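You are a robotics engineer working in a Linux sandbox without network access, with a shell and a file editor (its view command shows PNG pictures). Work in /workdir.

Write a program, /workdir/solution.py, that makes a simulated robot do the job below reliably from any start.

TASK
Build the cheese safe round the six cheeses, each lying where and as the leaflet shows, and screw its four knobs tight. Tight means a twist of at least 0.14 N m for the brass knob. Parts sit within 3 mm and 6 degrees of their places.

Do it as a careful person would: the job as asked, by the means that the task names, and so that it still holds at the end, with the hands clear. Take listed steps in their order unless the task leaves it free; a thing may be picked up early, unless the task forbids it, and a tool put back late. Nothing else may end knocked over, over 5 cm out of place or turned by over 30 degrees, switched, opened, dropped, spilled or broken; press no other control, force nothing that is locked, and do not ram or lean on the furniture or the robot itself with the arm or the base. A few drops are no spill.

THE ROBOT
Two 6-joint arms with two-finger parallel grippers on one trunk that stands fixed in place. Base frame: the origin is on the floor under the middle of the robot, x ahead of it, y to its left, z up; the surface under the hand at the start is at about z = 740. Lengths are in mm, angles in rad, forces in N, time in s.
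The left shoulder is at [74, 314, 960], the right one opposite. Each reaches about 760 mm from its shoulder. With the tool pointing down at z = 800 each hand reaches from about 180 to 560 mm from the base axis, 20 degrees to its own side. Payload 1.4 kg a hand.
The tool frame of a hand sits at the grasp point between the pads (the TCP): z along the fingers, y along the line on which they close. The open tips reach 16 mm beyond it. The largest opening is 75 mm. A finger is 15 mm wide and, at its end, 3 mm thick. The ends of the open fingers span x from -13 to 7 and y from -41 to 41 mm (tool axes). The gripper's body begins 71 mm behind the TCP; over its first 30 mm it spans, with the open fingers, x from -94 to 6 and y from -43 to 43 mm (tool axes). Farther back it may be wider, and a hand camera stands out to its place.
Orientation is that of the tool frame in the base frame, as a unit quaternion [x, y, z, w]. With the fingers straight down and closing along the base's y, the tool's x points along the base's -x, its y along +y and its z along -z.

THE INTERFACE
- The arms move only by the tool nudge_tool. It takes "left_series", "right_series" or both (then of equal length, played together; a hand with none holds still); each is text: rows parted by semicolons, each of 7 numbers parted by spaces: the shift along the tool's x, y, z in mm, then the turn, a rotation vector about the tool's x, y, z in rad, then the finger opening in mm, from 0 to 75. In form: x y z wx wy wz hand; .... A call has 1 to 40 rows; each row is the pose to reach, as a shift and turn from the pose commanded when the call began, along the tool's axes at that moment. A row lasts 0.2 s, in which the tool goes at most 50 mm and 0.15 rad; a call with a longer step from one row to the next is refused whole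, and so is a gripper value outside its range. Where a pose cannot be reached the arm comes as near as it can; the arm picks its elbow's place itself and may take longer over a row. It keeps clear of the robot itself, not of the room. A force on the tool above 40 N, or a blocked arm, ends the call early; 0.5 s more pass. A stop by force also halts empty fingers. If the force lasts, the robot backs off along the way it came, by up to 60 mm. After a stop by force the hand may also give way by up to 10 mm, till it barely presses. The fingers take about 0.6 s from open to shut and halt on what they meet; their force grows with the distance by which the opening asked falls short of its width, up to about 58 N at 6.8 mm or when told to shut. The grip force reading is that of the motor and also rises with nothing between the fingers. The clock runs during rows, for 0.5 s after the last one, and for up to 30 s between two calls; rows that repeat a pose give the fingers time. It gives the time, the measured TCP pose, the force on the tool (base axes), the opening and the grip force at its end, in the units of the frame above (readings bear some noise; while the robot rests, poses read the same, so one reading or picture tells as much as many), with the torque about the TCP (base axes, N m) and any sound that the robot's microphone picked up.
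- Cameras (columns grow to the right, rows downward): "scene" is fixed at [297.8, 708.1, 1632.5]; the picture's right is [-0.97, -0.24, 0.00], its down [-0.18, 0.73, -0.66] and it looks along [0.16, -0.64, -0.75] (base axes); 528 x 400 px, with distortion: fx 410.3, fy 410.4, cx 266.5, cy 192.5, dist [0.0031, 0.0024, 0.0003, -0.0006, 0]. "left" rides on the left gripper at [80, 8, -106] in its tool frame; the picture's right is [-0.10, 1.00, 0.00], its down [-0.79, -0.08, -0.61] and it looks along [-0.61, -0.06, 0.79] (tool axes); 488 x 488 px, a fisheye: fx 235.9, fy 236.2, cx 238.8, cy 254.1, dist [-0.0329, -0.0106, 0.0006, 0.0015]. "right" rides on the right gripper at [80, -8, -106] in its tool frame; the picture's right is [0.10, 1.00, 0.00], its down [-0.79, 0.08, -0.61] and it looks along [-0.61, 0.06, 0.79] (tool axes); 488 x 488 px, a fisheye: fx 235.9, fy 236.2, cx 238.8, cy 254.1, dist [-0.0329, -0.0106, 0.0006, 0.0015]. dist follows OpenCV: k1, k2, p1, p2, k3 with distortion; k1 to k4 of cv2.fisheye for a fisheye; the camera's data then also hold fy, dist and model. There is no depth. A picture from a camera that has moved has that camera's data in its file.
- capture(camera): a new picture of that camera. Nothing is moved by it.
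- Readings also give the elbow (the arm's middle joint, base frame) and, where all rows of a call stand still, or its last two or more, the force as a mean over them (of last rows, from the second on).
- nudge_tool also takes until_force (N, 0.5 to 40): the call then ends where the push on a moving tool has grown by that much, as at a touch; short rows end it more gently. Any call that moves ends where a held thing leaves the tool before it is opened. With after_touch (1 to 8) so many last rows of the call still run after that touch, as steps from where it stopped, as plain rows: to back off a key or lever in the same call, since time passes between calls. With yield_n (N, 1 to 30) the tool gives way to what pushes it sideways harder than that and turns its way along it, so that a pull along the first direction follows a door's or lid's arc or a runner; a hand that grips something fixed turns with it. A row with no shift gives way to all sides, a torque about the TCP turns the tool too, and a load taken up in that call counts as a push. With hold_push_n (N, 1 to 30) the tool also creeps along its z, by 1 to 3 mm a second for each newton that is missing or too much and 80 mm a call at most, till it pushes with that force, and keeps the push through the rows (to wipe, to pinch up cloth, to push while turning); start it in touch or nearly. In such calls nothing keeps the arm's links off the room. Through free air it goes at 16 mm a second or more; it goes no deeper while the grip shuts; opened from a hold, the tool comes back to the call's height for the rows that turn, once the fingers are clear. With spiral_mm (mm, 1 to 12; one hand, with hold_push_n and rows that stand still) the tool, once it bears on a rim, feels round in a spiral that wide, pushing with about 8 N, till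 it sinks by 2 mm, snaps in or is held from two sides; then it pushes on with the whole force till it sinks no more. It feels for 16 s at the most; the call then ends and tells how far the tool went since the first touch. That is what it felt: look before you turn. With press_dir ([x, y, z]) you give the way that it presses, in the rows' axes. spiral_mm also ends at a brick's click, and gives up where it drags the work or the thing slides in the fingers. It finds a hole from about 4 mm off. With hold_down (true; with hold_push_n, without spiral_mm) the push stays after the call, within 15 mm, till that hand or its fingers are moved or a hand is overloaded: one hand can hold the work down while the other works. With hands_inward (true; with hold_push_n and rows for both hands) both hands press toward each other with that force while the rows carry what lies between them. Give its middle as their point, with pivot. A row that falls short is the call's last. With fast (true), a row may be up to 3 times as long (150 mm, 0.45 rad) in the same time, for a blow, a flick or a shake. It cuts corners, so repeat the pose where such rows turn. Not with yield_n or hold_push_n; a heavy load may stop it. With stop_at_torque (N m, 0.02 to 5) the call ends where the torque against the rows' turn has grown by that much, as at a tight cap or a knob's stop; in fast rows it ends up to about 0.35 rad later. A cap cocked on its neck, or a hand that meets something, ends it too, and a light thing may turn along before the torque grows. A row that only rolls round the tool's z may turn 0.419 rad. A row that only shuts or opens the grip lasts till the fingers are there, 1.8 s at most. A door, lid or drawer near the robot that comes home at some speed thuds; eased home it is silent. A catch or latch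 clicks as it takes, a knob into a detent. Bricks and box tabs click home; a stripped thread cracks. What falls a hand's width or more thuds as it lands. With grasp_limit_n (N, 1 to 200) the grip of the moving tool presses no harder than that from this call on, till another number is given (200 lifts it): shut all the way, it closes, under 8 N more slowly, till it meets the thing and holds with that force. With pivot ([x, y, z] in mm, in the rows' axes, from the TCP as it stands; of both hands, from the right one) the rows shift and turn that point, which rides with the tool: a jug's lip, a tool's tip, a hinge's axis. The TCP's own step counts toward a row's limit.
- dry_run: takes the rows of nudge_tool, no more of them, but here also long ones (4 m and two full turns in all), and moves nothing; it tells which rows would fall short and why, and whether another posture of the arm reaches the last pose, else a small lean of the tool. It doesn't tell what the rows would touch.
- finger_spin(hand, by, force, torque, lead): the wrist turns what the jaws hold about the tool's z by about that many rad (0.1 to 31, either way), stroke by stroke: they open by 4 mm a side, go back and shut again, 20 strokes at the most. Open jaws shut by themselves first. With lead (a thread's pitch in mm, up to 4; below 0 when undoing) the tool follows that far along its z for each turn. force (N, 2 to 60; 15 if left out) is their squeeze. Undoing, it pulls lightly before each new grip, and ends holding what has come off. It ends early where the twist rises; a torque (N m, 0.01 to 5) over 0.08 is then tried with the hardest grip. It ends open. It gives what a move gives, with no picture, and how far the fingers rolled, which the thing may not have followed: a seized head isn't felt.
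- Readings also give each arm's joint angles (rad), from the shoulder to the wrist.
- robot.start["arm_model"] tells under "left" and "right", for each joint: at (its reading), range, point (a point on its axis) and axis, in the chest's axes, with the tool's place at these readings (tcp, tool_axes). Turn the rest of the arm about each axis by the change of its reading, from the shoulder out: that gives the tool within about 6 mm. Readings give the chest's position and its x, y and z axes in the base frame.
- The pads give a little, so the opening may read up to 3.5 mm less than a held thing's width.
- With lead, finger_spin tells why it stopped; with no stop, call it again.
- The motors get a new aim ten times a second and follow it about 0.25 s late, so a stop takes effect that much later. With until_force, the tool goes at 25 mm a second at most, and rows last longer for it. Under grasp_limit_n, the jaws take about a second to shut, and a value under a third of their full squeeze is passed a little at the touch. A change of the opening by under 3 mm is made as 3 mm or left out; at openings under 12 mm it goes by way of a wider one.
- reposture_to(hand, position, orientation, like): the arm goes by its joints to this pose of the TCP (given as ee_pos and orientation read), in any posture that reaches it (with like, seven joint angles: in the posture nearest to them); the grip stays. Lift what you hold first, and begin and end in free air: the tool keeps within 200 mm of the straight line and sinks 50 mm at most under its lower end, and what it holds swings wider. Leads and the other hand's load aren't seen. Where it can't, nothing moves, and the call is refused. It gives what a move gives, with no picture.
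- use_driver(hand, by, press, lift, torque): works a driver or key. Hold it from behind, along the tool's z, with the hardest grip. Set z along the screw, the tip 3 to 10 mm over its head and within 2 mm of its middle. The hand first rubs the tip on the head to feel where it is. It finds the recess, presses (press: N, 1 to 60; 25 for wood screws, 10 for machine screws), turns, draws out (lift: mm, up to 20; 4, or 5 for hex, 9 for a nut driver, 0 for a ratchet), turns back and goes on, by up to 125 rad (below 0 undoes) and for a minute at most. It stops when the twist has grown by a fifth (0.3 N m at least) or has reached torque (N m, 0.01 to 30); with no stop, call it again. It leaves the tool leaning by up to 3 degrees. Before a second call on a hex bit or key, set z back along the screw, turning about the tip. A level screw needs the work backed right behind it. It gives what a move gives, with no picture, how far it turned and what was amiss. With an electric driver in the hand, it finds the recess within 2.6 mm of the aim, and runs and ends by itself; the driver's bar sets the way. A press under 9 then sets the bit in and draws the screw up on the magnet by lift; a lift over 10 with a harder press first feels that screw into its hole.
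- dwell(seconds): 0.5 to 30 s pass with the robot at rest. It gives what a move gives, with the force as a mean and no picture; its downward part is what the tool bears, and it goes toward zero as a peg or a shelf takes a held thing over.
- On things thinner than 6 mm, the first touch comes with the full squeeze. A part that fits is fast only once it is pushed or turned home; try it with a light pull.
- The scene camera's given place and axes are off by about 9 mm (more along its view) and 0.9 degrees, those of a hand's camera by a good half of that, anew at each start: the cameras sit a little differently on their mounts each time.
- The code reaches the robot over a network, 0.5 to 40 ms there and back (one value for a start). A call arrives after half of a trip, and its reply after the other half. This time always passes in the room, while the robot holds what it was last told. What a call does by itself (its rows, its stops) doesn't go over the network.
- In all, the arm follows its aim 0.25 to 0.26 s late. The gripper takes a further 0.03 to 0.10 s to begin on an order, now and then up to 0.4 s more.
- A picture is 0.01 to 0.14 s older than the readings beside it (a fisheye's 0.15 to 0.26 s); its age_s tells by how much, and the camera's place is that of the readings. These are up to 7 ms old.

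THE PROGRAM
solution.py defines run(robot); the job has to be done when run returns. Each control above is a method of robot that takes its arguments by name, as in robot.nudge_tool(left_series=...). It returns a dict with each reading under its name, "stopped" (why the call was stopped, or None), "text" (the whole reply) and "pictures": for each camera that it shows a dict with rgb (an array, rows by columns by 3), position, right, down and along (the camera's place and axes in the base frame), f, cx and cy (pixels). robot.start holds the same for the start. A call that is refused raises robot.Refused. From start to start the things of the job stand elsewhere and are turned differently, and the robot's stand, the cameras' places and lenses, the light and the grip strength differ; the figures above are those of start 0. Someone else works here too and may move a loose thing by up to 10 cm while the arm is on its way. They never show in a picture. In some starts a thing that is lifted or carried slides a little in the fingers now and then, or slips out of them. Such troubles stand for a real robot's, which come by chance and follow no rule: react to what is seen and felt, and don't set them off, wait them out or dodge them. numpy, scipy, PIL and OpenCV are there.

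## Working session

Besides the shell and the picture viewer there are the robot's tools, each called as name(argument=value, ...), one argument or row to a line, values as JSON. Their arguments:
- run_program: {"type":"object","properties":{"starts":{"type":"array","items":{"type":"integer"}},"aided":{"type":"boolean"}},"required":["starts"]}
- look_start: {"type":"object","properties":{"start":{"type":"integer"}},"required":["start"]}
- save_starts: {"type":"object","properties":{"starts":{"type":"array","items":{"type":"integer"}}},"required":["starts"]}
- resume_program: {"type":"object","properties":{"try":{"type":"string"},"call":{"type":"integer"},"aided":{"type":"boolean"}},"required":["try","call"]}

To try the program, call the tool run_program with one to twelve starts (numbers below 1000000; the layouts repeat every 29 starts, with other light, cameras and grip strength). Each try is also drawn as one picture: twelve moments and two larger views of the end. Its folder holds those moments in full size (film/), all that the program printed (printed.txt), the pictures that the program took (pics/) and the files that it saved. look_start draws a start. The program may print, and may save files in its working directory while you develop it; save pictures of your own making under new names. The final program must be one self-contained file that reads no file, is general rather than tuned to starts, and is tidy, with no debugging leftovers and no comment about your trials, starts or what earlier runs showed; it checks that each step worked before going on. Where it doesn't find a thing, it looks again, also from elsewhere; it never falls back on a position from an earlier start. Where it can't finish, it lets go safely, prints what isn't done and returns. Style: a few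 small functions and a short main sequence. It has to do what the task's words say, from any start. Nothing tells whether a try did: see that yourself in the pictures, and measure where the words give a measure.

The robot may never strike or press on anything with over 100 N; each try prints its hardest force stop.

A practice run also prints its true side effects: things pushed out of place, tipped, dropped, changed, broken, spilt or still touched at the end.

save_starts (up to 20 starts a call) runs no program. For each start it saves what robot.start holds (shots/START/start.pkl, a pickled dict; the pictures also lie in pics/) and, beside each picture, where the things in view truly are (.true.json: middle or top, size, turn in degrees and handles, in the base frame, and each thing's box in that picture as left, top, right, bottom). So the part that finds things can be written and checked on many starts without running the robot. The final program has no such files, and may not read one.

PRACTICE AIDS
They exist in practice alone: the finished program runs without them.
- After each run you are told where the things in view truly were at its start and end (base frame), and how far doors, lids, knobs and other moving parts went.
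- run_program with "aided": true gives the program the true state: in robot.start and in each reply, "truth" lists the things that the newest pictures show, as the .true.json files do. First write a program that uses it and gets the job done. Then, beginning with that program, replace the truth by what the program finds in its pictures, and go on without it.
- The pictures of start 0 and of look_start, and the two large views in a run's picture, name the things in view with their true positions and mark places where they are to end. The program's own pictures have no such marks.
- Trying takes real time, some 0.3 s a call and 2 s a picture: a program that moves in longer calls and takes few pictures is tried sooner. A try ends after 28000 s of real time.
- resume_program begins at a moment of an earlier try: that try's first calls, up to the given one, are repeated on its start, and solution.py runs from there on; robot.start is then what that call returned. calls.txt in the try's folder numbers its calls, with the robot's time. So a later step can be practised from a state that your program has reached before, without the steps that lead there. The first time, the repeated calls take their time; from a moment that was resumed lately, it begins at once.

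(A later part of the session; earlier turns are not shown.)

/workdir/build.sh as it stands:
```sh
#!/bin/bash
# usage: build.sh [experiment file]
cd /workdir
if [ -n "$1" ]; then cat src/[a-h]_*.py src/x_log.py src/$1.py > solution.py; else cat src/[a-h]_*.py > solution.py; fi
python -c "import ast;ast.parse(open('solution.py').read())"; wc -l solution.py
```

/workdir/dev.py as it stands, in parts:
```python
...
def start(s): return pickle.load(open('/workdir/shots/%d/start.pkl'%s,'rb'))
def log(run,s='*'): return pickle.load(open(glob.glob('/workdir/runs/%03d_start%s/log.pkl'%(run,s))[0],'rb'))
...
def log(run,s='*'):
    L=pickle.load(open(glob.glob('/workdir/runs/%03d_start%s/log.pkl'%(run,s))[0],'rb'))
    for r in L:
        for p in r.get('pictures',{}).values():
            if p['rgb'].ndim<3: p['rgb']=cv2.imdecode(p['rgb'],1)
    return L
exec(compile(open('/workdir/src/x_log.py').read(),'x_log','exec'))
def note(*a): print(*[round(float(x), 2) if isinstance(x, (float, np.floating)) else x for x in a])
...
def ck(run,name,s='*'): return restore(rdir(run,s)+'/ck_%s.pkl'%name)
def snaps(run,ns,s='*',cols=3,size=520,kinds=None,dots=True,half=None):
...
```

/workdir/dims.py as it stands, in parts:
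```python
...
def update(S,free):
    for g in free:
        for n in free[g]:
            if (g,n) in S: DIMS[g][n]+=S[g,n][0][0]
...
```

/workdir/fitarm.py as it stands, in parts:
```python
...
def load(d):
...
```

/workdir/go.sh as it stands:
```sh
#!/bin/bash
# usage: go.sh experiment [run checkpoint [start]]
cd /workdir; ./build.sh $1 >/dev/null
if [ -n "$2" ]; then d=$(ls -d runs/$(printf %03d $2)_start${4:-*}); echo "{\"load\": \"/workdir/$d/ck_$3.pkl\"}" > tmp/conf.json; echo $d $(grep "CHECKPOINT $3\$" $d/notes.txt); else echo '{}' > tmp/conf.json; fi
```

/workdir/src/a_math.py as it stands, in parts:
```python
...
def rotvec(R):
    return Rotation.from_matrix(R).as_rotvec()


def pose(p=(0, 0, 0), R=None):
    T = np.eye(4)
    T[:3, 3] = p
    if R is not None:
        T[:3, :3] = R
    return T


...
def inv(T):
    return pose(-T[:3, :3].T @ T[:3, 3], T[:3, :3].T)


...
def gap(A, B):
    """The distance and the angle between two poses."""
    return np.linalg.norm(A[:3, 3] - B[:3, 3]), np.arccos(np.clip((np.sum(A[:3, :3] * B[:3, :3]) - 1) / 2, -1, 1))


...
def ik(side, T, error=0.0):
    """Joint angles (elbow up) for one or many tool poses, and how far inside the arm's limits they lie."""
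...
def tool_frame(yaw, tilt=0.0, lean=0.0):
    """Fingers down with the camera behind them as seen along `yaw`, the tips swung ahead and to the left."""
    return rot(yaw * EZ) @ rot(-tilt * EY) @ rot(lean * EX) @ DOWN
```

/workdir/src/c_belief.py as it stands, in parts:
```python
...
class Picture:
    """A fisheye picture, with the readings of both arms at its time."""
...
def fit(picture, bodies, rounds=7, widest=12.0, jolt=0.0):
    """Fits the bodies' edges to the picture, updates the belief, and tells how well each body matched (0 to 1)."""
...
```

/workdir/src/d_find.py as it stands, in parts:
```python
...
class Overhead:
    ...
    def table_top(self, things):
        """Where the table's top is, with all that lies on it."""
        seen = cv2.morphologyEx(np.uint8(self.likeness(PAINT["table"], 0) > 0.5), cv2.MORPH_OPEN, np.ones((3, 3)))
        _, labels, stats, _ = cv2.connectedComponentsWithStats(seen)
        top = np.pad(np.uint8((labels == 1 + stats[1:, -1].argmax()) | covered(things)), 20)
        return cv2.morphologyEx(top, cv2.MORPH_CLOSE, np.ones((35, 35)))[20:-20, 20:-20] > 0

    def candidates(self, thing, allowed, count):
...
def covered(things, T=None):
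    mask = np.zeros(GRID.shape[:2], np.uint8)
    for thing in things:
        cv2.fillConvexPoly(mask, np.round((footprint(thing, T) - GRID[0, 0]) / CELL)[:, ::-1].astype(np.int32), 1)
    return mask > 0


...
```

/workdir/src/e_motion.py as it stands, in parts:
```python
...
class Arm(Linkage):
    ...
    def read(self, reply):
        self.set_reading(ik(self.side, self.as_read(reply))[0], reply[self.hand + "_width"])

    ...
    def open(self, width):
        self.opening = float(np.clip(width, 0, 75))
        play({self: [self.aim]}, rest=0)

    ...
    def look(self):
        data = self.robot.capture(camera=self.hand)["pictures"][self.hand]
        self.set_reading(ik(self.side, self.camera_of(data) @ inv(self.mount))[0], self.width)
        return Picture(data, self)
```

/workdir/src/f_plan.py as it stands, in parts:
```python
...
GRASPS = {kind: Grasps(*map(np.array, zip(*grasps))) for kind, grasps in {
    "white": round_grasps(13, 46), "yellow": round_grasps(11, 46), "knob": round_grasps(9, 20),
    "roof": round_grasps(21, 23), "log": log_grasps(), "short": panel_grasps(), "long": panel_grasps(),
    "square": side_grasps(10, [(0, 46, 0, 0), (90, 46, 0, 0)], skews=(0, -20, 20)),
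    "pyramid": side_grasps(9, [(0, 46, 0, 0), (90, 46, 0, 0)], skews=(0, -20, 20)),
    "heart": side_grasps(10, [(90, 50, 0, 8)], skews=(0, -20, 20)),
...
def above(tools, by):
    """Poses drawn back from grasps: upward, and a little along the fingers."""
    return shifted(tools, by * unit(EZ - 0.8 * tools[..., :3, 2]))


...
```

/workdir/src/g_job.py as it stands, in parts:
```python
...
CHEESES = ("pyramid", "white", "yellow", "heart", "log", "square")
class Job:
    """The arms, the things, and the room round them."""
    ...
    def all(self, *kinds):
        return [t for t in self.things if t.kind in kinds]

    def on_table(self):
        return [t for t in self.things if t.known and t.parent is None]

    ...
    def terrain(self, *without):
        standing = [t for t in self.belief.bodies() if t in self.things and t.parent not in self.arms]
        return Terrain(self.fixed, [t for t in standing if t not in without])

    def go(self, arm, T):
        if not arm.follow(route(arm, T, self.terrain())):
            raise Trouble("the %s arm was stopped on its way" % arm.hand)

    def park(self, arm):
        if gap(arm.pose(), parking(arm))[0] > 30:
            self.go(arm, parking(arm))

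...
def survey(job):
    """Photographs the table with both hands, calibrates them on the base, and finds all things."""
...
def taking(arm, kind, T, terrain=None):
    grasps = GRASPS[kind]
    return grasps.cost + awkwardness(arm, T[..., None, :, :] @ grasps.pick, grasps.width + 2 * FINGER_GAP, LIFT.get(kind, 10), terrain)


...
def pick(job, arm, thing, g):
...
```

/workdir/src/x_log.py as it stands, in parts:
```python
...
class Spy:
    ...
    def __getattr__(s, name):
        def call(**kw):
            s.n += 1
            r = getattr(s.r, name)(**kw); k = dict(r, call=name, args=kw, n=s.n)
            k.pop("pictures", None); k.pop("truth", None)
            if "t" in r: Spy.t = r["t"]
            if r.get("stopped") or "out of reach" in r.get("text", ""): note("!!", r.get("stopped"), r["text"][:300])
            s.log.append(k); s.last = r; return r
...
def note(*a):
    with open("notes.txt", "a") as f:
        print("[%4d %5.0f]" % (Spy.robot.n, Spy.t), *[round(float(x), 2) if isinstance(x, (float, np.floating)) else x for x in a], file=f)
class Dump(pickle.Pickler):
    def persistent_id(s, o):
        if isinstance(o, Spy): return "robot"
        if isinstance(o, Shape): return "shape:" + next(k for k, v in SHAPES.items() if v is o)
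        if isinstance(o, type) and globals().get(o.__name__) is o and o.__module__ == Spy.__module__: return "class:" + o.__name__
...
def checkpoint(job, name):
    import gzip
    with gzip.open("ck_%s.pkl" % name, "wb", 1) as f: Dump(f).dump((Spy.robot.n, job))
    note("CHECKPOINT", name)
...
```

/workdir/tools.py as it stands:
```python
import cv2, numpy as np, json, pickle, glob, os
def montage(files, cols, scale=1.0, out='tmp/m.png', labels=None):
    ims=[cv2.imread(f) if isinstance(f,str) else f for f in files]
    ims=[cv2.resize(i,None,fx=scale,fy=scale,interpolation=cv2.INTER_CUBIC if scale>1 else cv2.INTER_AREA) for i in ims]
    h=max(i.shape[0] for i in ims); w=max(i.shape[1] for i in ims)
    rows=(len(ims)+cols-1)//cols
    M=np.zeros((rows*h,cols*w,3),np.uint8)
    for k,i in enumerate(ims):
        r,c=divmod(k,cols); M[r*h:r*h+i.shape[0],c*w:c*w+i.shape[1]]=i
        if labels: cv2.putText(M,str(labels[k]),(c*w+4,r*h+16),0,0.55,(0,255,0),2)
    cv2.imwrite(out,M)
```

View /workdir/runs/019_start11/film.png

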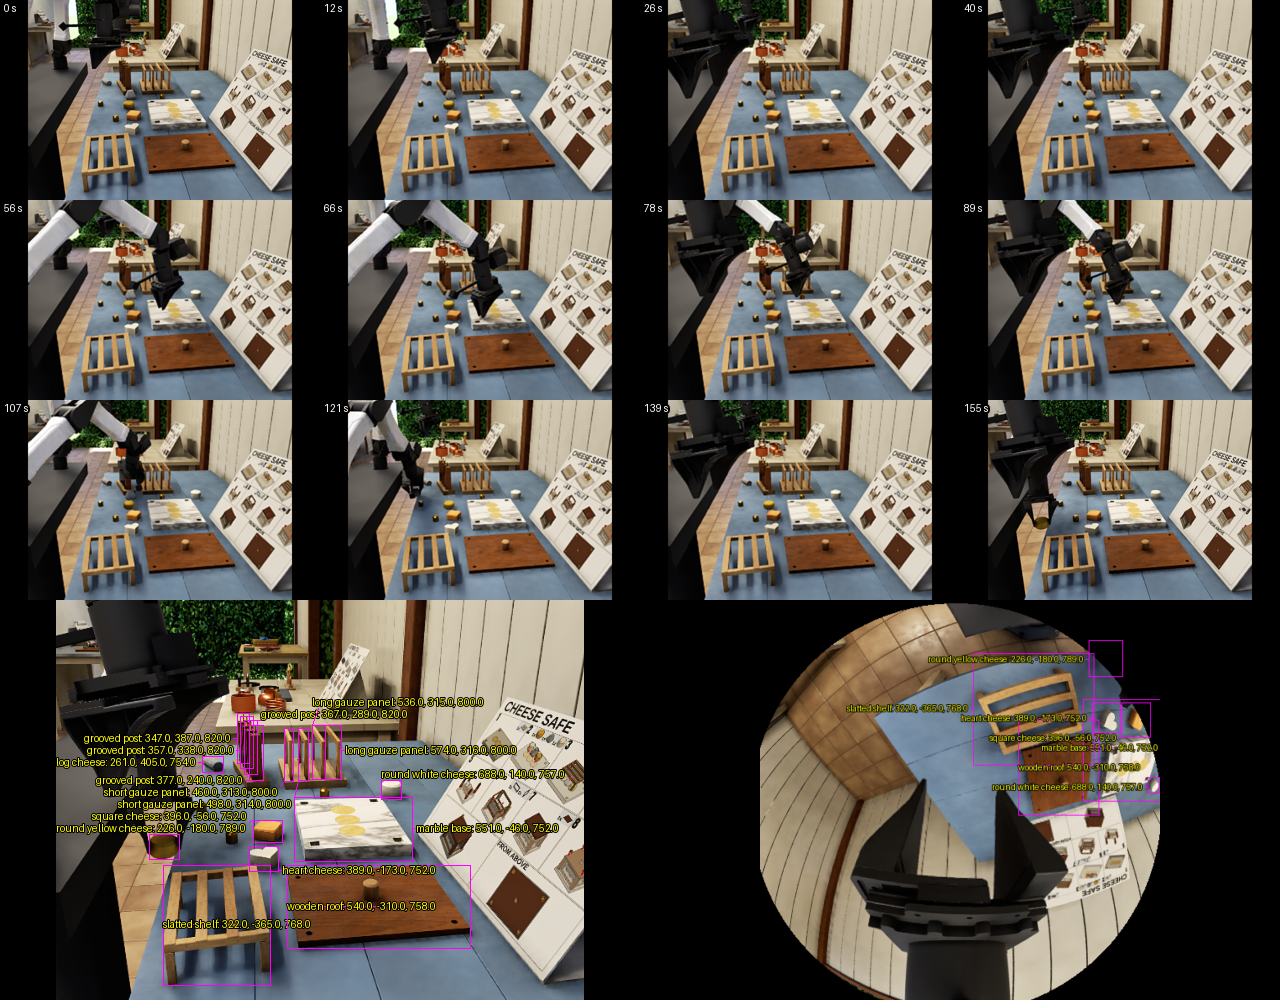

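```bash
cd /workdir && export OMP_NUM_THREADS=1 && cat > z.py <<'E'
from dev import *
job=ck(18,'survey')
L=pickle.load(open('runs/019_start11/log.pkl','rb')); print([r['text'][-500:] for r in L if r['n']==87])
snaps(19,[59,65,77,80,86],size=400)
m=cv2.imread('tmp/m.png'); im=np.uint8(job.table*120+covered(job.on_table())*100)[::-1,::-1]
m[400:,800:]=cv2.resize(im,(400,400))[...,None]; cv2.imwrite('tmp/m.png',m)
E
python z.py
```

```text
["t's body; short by 7.0 mm and 0.0 rad)\nright_ee_pos: [267.4, -480.8, 1008.5]\nright_orientation: [0.257, 0.961, -0.019, 0.099]\nright_wrist_force: [0.9, -1.0, -0.8]\nright_moment: [0.02, -0.03, 0.03]\nright_width: 53.4\nright_grip_force: 0.1\nright_joint angles: [-0.719, 0.0, 0.0, 1.698, 1.248, 1.518, -0.19]\nright_elbow: [75.2, -313.1, 1224.1]\nleft joints allow a turn about the tool's z of: [0.0, -2.094]\nchest position: [0.2, -0.1, 959.8]\nchest axes: [[1.0, 0.0, 0.0], [0.0, 1.0, 0.0], [0.0, 0.0, 1.0]]"]
```

View /workdir/tmp/m.png

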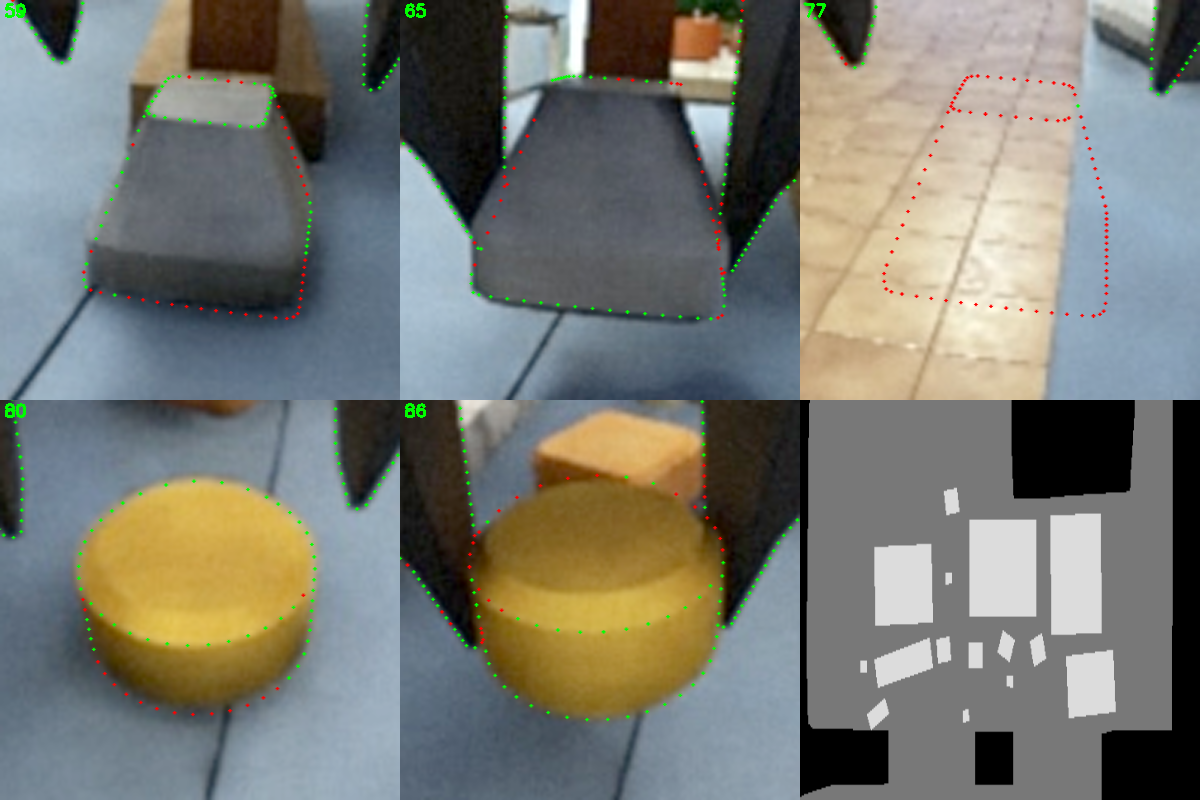

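```bash
cd /workdir && export OMP_NUM_THREADS=1 && python -c "
import pickle
L=pickle.load(open('runs/019_start11/log.pkl','rb')); print([r['text'][280:600] for r in L if r['n']==87])"; cat dims.py; cat shots/11/pics/*.true.json | python -c "
import sys,re
print(set(re.findall(r'\"name\": \"([a-z ]*)\", \"centre\": \[[^]]*\], \"size\": (\[[^]]*\])',sys.stdin.read())))"
```

```text
["33.1, 79.9, 1118.2]\nleft hand out of reach, approached as far as the arm can: row 11 (row 11: the arm would meet the robot's body; short by 7.0 mm and 0.0 rad)\nright_ee_pos: [267.4, -480.8, 1008.5]\nright_orientation: [0.257, 0.961, -0.019, 0.099]\nright_wrist_force: [0.9, -1.0, -0.8]\nright_moment: [0.02, -0.03, 0.03]\nri"]
from dev import *
import inspect
BUILD={'base':(base_shape,()),'post':(post_shape,()),'short':(panel_shape,(67,)),'long':(panel_shape,(92,)),'shelf':(shelf_shape,()),'roof':(roof_shape,()),
 'knob':(round_shape,('brass',)),'white':(round_shape,('white',)),'yellow':(round_shape,('yellow',)),'square':(square_shape,()),'pyramid':(pyramid_shape,()),'heart':(heart_shape,()),'log':(log_shape,()),
 'post rack':(post_rack_shape,()),'panel rack':(panel_rack_shape,()),'finger+':(finger_shape,(1,)),'finger-':(finger_shape,(-1,))}
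GROUP={'short':'panel','long':'panel','finger+':'finger','finger-':'finger'}
DIMS={}
for k,(f,a) in BUILD.items():
    DIMS[GROUP.get(k,k)]={n:float(p.default) for n,p in inspect.signature(f).parameters.items() if p.default is not p.empty}
DIMS['knob'].update(r=10,height=18,bevel=3.5,drop=3); DIMS['white'].update(r=23,height=34,bevel=3,drop=2); DIMS['yellow'].update(r=23,height=26,bevel=3,drop=3)
def build(k,**kw): f,a=BUILD[k]; return f(*a,**{**DIMS[GROUP.get(k,k)],**kw})
def rebuild(free):
    D={}
    for k in BUILD:
        g=GROUP.get(k,k)
        if g not in free: continue
        for n in free[g]: DIMS[g][n]+=1e-5*np.random.rand()
        s=build(k); SHAPES[k].__dict__.update(s.__dict__); D[k]={}
        for n in free[g]:
            for e in (1e-7,-1e-7):
                p=build(k,**{n:DIMS[g][n]+e}).points
                if p.shape==s.points.shape and np.abs(p-s.points).max()<1e-4: D[k][g,n]=(p-s.points)/e; break
            else: print('nodiff',k,n)
    return D
class Normal:
    def __init__(s): s.ix={}; s.n=0; s.H=np.zeros((3000,3000)); s.b=np.zeros(3000)
    def at(s,key,n,sigma,value=0):
        if key not in s.ix:
            s.ix[key]=i=np.arange(s.n,s.n+n); s.n+=n; s.H[i,i]+=1/np.square(sigma); s.b[i]-=value/np.square(sigma)
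        return s.ix[key]
    def add(s,i,J,o,w): s.H[np.ix_(i,i)]+=(J.T*w)@J; s.b[i]+=J.T@(w*o)
    def solve(s):
        C=np.linalg.inv(s.H[:s.n,:s.n]); x=C@s.b[:s.n]; return {k:(x[i],np.sqrt(np.diag(C))[i]) for k,i in s.ix.items()}
def rows(N,pic,body,index,sides,D,sig,cols,scale=.3):
    uv,normal,J=edge_geometry(pic,body,index); o,w=search_edges(pic,uv,normal,sides,np.full(len(index),sig))
    ii=[i for i,A in cols]; JJ=[J@A for i,A in cols]; g=J[:,:3]@body.pose()[:3,:3]
    for key,d in D.get(body.kind,{}).items():
        ii.append(N.at(key,1,1.0 if key[1] not in('slope','back') else .05)); JJ.append(np.sum(g*d[index],1)[:,None])
    ii.append(N.at(('bias',''),1,.3)); dl=sides[:,0,0]-sides[:,1,0]; JJ.append(np.tanh(dl/.5)[:,None]*N.use_bias)
    N.add(np.concatenate(ii),np.hstack(JJ),o,w*scale/(.6*sig)**2); return o,w
def update(S,free):
    for g in free:
        for n in free[g]:
            if (g,n) in S: DIMS[g][n]+=S[g,n][0][0]
def show(S,free):
    for g in free: print(g,', '.join('%s=%.2f(%.2f)'%(n,DIMS[g][n],S[g,n][1][0]) for n in free[g] if (g,n) in S))
    print('bias',S['bias',''])
class Fixed:
    """stand-in camera with own pose"""
    def __init__(s,T): s.T=T
    def pose(s): return s.T
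def ad(T):
    R=T[:3,:3]; return np.block([[R,np.cross(T[:3,3],R.T).T],[0*R,R]])
def lens_rows(pic,body,index,N,key):
    uv,normal,J=edge_geometry(pic,body,index); d=uv-pic.centre; r2=np.sum((d/pic.focal)**2,1); dn=np.sum(d*normal,1)
    return N.at(key,4,np.array([.01,3,3,.01])*N.use_lens+1e-7),np.column_stack([dn,normal,dn*r2])
def batch(sets,free,its=4,use_lens=1,use_bias=1,maxfar=420):
    """sets: list of (belief, [(pic, C)]) ; things get re-fitted"""
    lens={}
    for it in range(its):
        D=rebuild(free); N=Normal(); N.use_bias=use_bias; N.use_lens=use_lens; st={}
        for si,(b,views) in enumerate(sets):
            for vi,v in enumerate(views):
                pic,C=v; arm=pic.arm
                for a,(q,w) in zip(b.arms,pic.readings): a.q,a.width=q,w; a.load=gravity(*chain(a.side,q)); a.parts[0].pivot=pose(w/2*EY); a.parts[1].pivot=pose(-w/2*EY)
                cam=arm.camera; arm.camera=Fixed(C)
                for p in arm.parts: p.parent=Fixed(C@inv(cam.local()))
                ci=N.at(('c',si,vi),6,spread(5,5,5,1,1,1))
                for t,(i,sd) in visible_edges(pic,[t for t in b.things if t.known]).items():
                    if np.linalg.norm(t.pose()[:3,3]-C[:3,3])>maxfar and t.kind not in('base',): continue
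                    ti=N.at(('t',si,id(t)),6,t.sig,b.mean[t.index]); 
                    uv,normal,J=edge_geometry(pic,t,i); sig=max(.7,1.5-.4*it); o,w=search_edges(pic,uv,normal,sd,np.full(len(i),sig))
                    li,lJ=lens_rows(pic,t,i,N,('l',si,arm.side))
                    ii=[ci,ti,li]; JJ=[-J@ad(C),J@ad(t.pose()),lJ]; g=J[:,:3]@t.pose()[:3,:3]
                    for key,d in D.get(t.kind,{}).items(): ii.append(N.at(key,1,1.0)); JJ.append(np.sum(g*d[i],1)[:,None])
                    ii.append(N.at(('bias',''),1,.3)); JJ.append(np.tanh((sd[:,0,0]-sd[:,1,0])/.5)[:,None]*use_bias)
                    N.add(np.concatenate(ii),np.hstack(JJ),o,w*.2/(.6*sig)**2); st.setdefault(t.kind,[]).append((w.mean(),np.sqrt((o*o*w).sum()/(w.sum()+1e-9))))
                arm.camera=cam
                for p in arm.parts: p.parent=arm
        S=N.solve(); update(S,free)
        for si,(b,views) in enumerate(sets):
            for t in b.things:
                if ('t',si,id(t)) in S: b.mean[t.index]+=S['t',si,id(t)][0]
            for vi,v in enumerate(views):
                v[1]=v[1]@twist(S['c',si,vi][0]); k=('l',si,v[0].arm.side)
                if k in S: x=S[k][0]; v[0].focal=v[0].focal*(1+x[0]); v[0].centre=v[0].centre+x[1:3]; v[0].dist=v[0].dist+(x[3],0,0,0)
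        for k in S:
            if k[0]=='l': lens[k]=lens.get(k,0)+S[k][0]*(100,1,1,100)
        print(it,' '.join('%s %.2f/%.2f'%(k,*np.mean(v,0)) for k,v in st.items()))
    show(S,free); print(lens); return S
{('log cheese', '[32.0, 72.0, 29.0]'), ('round yellow cheese', '[46.0, 46.0, 26.0]'), ('round white cheese', '[46.0, 46.0, 34.0]'), ('pyramid cheese', '[46.0, 46.0, 38.0]'), ('grooved post', '[26.0, 26.0, 147.0]'), ('wooden roof', '[232.0, 182.0, 37.0]'), ('heart cheese', '[50.0, 45.0, 24.0]'), ('short gauze panel', '[134.0, 8.0, 108.0]'), ('marble base', '[240.0, 190.0, 24.0]'), ('long gauze panel', '[184.0, 8.0, 108.0]'), ('slatted shelf', '[170.0, 120.0, 56.0]')}
```

```bash
cd /workdir && python - <<'E'
s=open('src/d_find.py').read()
s=s.replace('''        top = np.pad(np.uint8((labels == 1 + stats[1:, -1].argmax()) | covered(things)), 20)
        return cv2.morphologyEx(top, cv2.MORPH_CLOSE, np.ones((35, 35)))[20:-20, 20:-20] > 0
''','''        top = (labels == 1 + stats[1:, -1].argmax()) | covered(things)
        top[:int(np.percentile(top.argmax(0)[top.sum(0) > 100], 85))] = False  # the robot's stand is as blue
        return cv2.morphologyEx(np.pad(np.uint8(top), 20), cv2.MORPH_CLOSE, np.ones((35, 35)))[20:-20, 20:-20] > 0
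''')
open('src/d_find.py','w').write(s)
s=open('src/x_log.py').read()
s=s.replace('''class Dump(''','''Picture.__getstate__ = lambda s: {k: v for k, v in s.__dict__.items() if k != "rgb"}
Picture.__setstate__ = lambda s, d: s.__dict__.update(d, rgb=cv2.GaussianBlur(d["raw"].astype(np.float32), (0, 0), 0.6))
class Dump(''').replace('r["text"][:300])','[l for l in r["text"].split("\\n") if "reach" in l])')
open('src/x_log.py','w').write(s)
E
cat > src/x2.py <<'E'
def experiment(robot, job):
    job = Job(robot); survey(job); checkpoint(job, "survey")
    job.pictures = []
    for arm in job.arms:
        for t in job.all(*CHEESES, "knob", "shelf", "roof") + job.all("post")[::3] + job.all("short")[:1]:
            G = GRASPS[t.kind]; c = taking(arm, t.kind, t.pose(), job.terrain(t)); tools = t.pose() @ G.pick
            for n in range(1 if t.kind == "knob" else 2):
                g = c.argmin()
                if c[g] > 8: break
                c[np.array([gap(T, tools[g])[1] for T in tools]) < 1.2] = np.inf
                arm.opening = 75.0 if G.width[g] > 30 else 45.0
                try: job.go(arm, above(tools[g], max(45, t.shape.high[2] - G.pick[g, 2, 3] + 32)))
                except Trouble as e: note(e); continue
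                p = arm.look(); note(t.kind, fit(p, [t, *arm.parts]).get(t)); job.pictures.append(p)
        job.park(arm)
    checkpoint(job, "close")
    if robot.start["left_ee_pos"][0] != 0:
        rng = np.random.default_rng(int(robot.start["left_ee_pos"][0])); out = []
        for arm in job.arms:
            while len(out) < 60 * (1 + (arm is job.right)):
                T = pose((rng.uniform(170, 330), arm.side * rng.uniform(-250, 450), rng.uniform(760, 930)), tool_frame(rng.uniform(-3.1, 3.1), rng.uniform(-.2, .8)))
                q, m = ik(arm.side, T)
                if m < .1: continue
                D = inv(arm.aim) @ T
                r = robot.dry_run(**{arm.hand + "_series": " ".join("%.4f" % v for v in (*D[:3, 3], *rotvec(D[:3, :3]), 75))})
                out.append((arm.side, T, r["text"]))
        pickle.dump(out, open("dry.pkl", "wb"))
E
./go.sh x2
```

```text
(no output)
```

run_program(
  starts=[11,2,17,4],
  aided=true,
)

```text
start 11: the program ran to its end; ended at 289 s after 226 calls; force stops 0; side effects: none; picture: runs/020_start11/film.png
truly, at the start (base frame, mm): marble base middle [551.0, -46.0, 752.0], turned -90.0 degrees; grooved post middle [347.0, 387.0, 820.0], turned 102.0 degrees; grooved post middle [357.0, 338.0, 820.0], turned 102.0 degrees; grooved post middle [367.0, 289.0, 820.0], turned 102.0 degrees; grooved post middle [377.0, 240.0, 820.0], turned 102.0 degrees; short gauze panel middle [460.0, 313.0, 800.0], turned -88.0 degrees; short gauze panel middle [498.0, 314.0, 800.0], turned -88.0 degrees; long gauze panel middle [536.0, 315.0, 800.0], turned -88.0 degrees; long gauze panel middle [574.0, 316.0, 800.0], turned -88.0 degrees; slatted shelf middle [322.0, -365.0, 768.0], turned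 -85.0 degrees; wooden roof middle [540.0, -310.0, 758.0], turned 1.0 degrees; round white cheese middle [688.0, 140.0, 757.0], turned 98.0 degrees; pyramid cheese middle [388.0, 168.0, 759.0], turned -173.0 degrees; round yellow cheese middle [379.0, 52.0, 753.0], turned 154.0 degrees; heart cheese middle [389.0, -173.0, 752.0], turned 18.0 degrees; log cheese middle [261.0, 405.0, 754.0], turned -153.0 degrees
truly, at the end (base frame, mm): marble base middle [551.0, -46.0, 752.0], turned -90.0 degrees; grooved post middle [347.0, 387.0, 820.0], turned 102.0 degrees; grooved post middle [357.0, 338.0, 820.0], turned 102.0 degrees; grooved post middle [367.0, 289.0, 820.0], turned 102.0 degrees; grooved post middle [376.0, 240.0, 820.0], turned 99.0 degrees; short gauze panel middle [460.0, 313.0, 800.0], turned -88.0 degrees; short gauze panel middle [498.0, 314.0, 800.0], turned -88.0 degrees; long gauze panel middle [536.0, 315.0, 800.0], turned -88.0 degrees; long gauze panel middle [574.0, 316.0, 800.0], turned -88.0 degrees; slatted shelf middle [322.0, -365.0, 768.0], turned -85.0 degrees; wooden roof middle [540.0, -310.0, 758.0], turned 1.0 degrees; round white cheese middle [688.0, 140.0, 757.0], turned 98.0 degrees; pyramid cheese middle [388.0, 168.0, 759.0], turned -173.0 degrees; round yellow cheese middle [379.0, 52.0, 753.0], turned 154.0 degrees; heart cheese middle [389.0, -173.0, 752.0], turned 18.0 degrees; log cheese middle [261.0, 405.0, 754.0], turned -153.0 degrees

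start 2: the program ran to its end; ended at 281 s after 227 calls; force stops 0; side effects: none; picture: runs/020_start2/film.png
truly, at the start (base frame, mm): marble base middle [487.0, -132.0, 752.0], turned -86.0 degrees; grooved post middle [359.0, 326.0, 820.0], turned 80.0 degrees; grooved post middle [351.0, 277.0, 820.0], turned 80.0 degrees; grooved post middle [342.0, 228.0, 820.0], turned 80.0 degrees; grooved post middle [333.0, 179.0, 820.0], turned 80.0 degrees; short gauze panel middle [456.0, 126.0, 800.0], turned -73.0 degrees; short gauze panel middle [492.0, 137.0, 800.0], turned -73.0 degrees; long gauze panel middle [529.0, 148.0, 800.0], turned -73.0 degrees; long gauze panel middle [565.0, 159.0, 800.0], turned -73.0 degrees; slatted shelf middle [302.0, -459.0, 768.0], turned -94.0 degrees; wooden roof middle [490.0, -430.0, 758.0], turned -88.0 degrees; round white cheese middle [309.0, 16.0, 757.0], turned -102.0 degrees; pyramid cheese middle [335.0, -152.0, 759.0], turned -4.0 degrees; round yellow cheese middle [291.0, -65.0, 753.0], turned 67.0 degrees; heart cheese middle [336.0, -297.0, 752.0], turned 168.0 degrees; log cheese middle [241.0, 391.0, 754.0], turned -128.0 degrees
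truly, at the end (base frame, mm): marble base middle [487.0, -132.0, 752.0], turned -86.0 degrees; grooved post middle [359.0, 326.0, 820.0], turned 80.0 degrees; grooved post middle [351.0, 277.0, 820.0], turned 80.0 degrees; grooved post middle [342.0, 228.0, 820.0], turned 80.0 degrees; grooved post middle [333.0, 179.0, 820.0], turned 80.0 degrees; short gauze panel middle [456.0, 126.0, 800.0], turned -73.0 degrees; short gauze panel middle [492.0, 137.0, 800.0], turned -73.0 degrees; long gauze panel middle [529.0, 148.0, 800.0], turned -73.0 degrees; long gauze panel middle [565.0, 159.0, 800.0], turned -73.0 degrees; slatted shelf middle [302.0, -459.0, 768.0], turned -94.0 degrees; wooden roof middle [490.0, -430.0, 758.0], turned -88.0 degrees; round white cheese middle [309.0, 16.0, 757.0], turned -102.0 degrees; pyramid cheese middle [335.0, -152.0, 759.0], turned -4.0 degrees; round yellow cheese middle [291.0, -65.0, 753.0], turned 67.0 degrees; heart cheese middle [336.0, -297.0, 752.0], turned 168.0 degrees; square cheese middle [258.0, -242.0, 752.0], turned 3.0 degrees

start 17: the program ran to its end; ended at 229 s after 207 calls; force stops 0; side effects: none; picture: runs/020_start17/film.png
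truly, at the start (base frame, mm): marble base middle [534.0, -32.0, 752.0], turned -92.0 degrees; grooved post middle [375.0, 410.0, 820.0], turned 90.0 degrees; grooved post middle [375.0, 360.0, 820.0], turned 90.0 degrees; grooved post middle [375.0, 310.0, 820.0], turned 90.0 degrees; grooved post middle [375.0, 260.0, 820.0], turned 90.0 degrees; short gauze panel middle [483.0, 263.0, 800.0], turned -92.0 degrees; short gauze panel middle [521.0, 261.0, 800.0], turned -92.0 degrees; long gauze panel middle [559.0, 260.0, 800.0], turned -92.0 degrees; long gauze panel middle [597.0, 258.0, 800.0], turned -92.0 degrees; slatted shelf middle [330.0, -318.0, 768.0], turned -82.0 degrees; wooden roof middle [517.0, -298.0, 758.0], turned -88.0 degrees; round white cheese middle [279.0, 280.0, 757.0], turned 4.0 degrees; pyramid cheese middle [330.0, -153.0, 759.0], turned 29.0 degrees; round yellow cheese middle [268.0, 51.0, 753.0], turned -115.0 degrees; heart cheese middle [324.0, -61.0, 752.0], turned 180.0 degrees; log cheese middle [701.0, 96.0, 754.0], turned -47.0 degrees
truly, at the end (base frame, mm): marble base middle [534.0, -32.0, 752.0], turned -92.0 degrees; grooved post middle [375.0, 410.0, 820.0], turned 90.0 degrees; grooved post middle [375.0, 360.0, 820.0], turned 90.0 degrees; grooved post middle [375.0, 310.0, 820.0], turned 90.0 degrees; grooved post middle [375.0, 260.0, 820.0], turned 90.0 degrees; short gauze panel middle [483.0, 263.0, 800.0], turned -92.0 degrees; short gauze panel middle [521.0, 261.0, 800.0], turned -92.0 degrees; long gauze panel middle [559.0, 260.0, 800.0], turned -92.0 degrees; long gauze panel middle [597.0, 258.0, 800.0], turned -92.0 degrees; slatted shelf middle [330.0, -318.0, 768.0], turned -82.0 degrees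; wooden roof middle [517.0, -298.0, 758.0], turned -88.0 degrees; round white cheese middle [279.0, 280.0, 757.0], turned 4.0 degrees; pyramid cheese middle [330.0, -153.0, 759.0], turned 29.0 degrees; round yellow cheese middle [268.0, 51.0, 753.0], turned -115.0 degrees; heart cheese middle [273.0, -23.0, 752.0], turned 178.0 degrees; log cheese middle [701.0, 96.0, 754.0], turned -47.0 degrees

start 4: the program ran to its end; ended at 259 s after 219 calls; force stops 0; side effects: none; picture: runs/020_start4/film.png
truly, at the start (base frame, mm): marble base middle [536.0, -66.0, 752.0], turned -101.0 degrees; grooved post middle [313.0, 281.0, 820.0], turned 94.0 degrees; grooved post middle [317.0, 231.0, 820.0], turned 94.0 degrees; grooved post middle [321.0, 181.0, 820.0], turned 94.0 degrees; grooved post middle [324.0, 131.0, 820.0], turned 94.0 degrees; short gauze panel middle [427.0, 208.0, 800.0], turned -88.0 degrees; short gauze panel middle [465.0, 209.0, 800.0], turned -88.0 degrees; long gauze panel middle [503.0, 211.0, 800.0], turned -88.0 degrees; long gauze panel middle [541.0, 212.0, 800.0], turned -88.0 degrees; slatted shelf middle [271.0, -498.0, 768.0], turned -85.0 degrees; wooden roof middle [469.0, -409.0, 758.0], turned 102.0 degrees; round white cheese middle [226.0, -122.0, 757.0], turned 34.0 degrees; pyramid cheese middle [304.0, -183.0, 759.0], turned -97.0 degrees; round yellow cheese middle [232.0, -304.0, 753.0], turned -138.0 degrees; heart cheese middle [230.0, 48.0, 752.0], turned 86.0 degrees; log cheese middle [448.0, 419.0, 754.0], turned -39.0 degrees
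truly, at the end (base frame, mm): marble base middle [536.0, -66.0, 752.0], turned -101.0 degrees; grooved post middle [313.0, 281.0, 820.0], turned 94.0 degrees; grooved post middle [317.0, 231.0, 820.0], turned 94.0 degrees; grooved post middle [321.0, 181.0, 820.0], turned 94.0 degrees; grooved post middle [324.0, 131.0, 820.0], turned 94.0 degrees; short gauze panel middle [427.0, 208.0, 800.0], turned -88.0 degrees; short gauze panel middle [465.0, 209.0, 800.0], turned -88.0 degrees; long gauze panel middle [503.0, 211.0, 800.0], turned -88.0 degrees; long gauze panel middle [541.0, 212.0, 800.0], turned -88.0 degrees; slatted shelf middle [271.0, -498.0, 768.0], turned -85.0 degrees; wooden roof middle [469.0, -409.0, 758.0], turned 102.0 degrees; round white cheese middle [226.0, -122.0, 757.0], turned 34.0 degrees; pyramid cheese middle [304.0, -183.0, 759.0], turned -97.0 degrees; round yellow cheese middle [232.0, -304.0, 753.0], turned -138.0 degrees; heart cheese middle [230.0, 48.0, 752.0], turned 86.0 degrees; log cheese middle [402.0, 489.0, 754.0], turned -27.0 degrees
```

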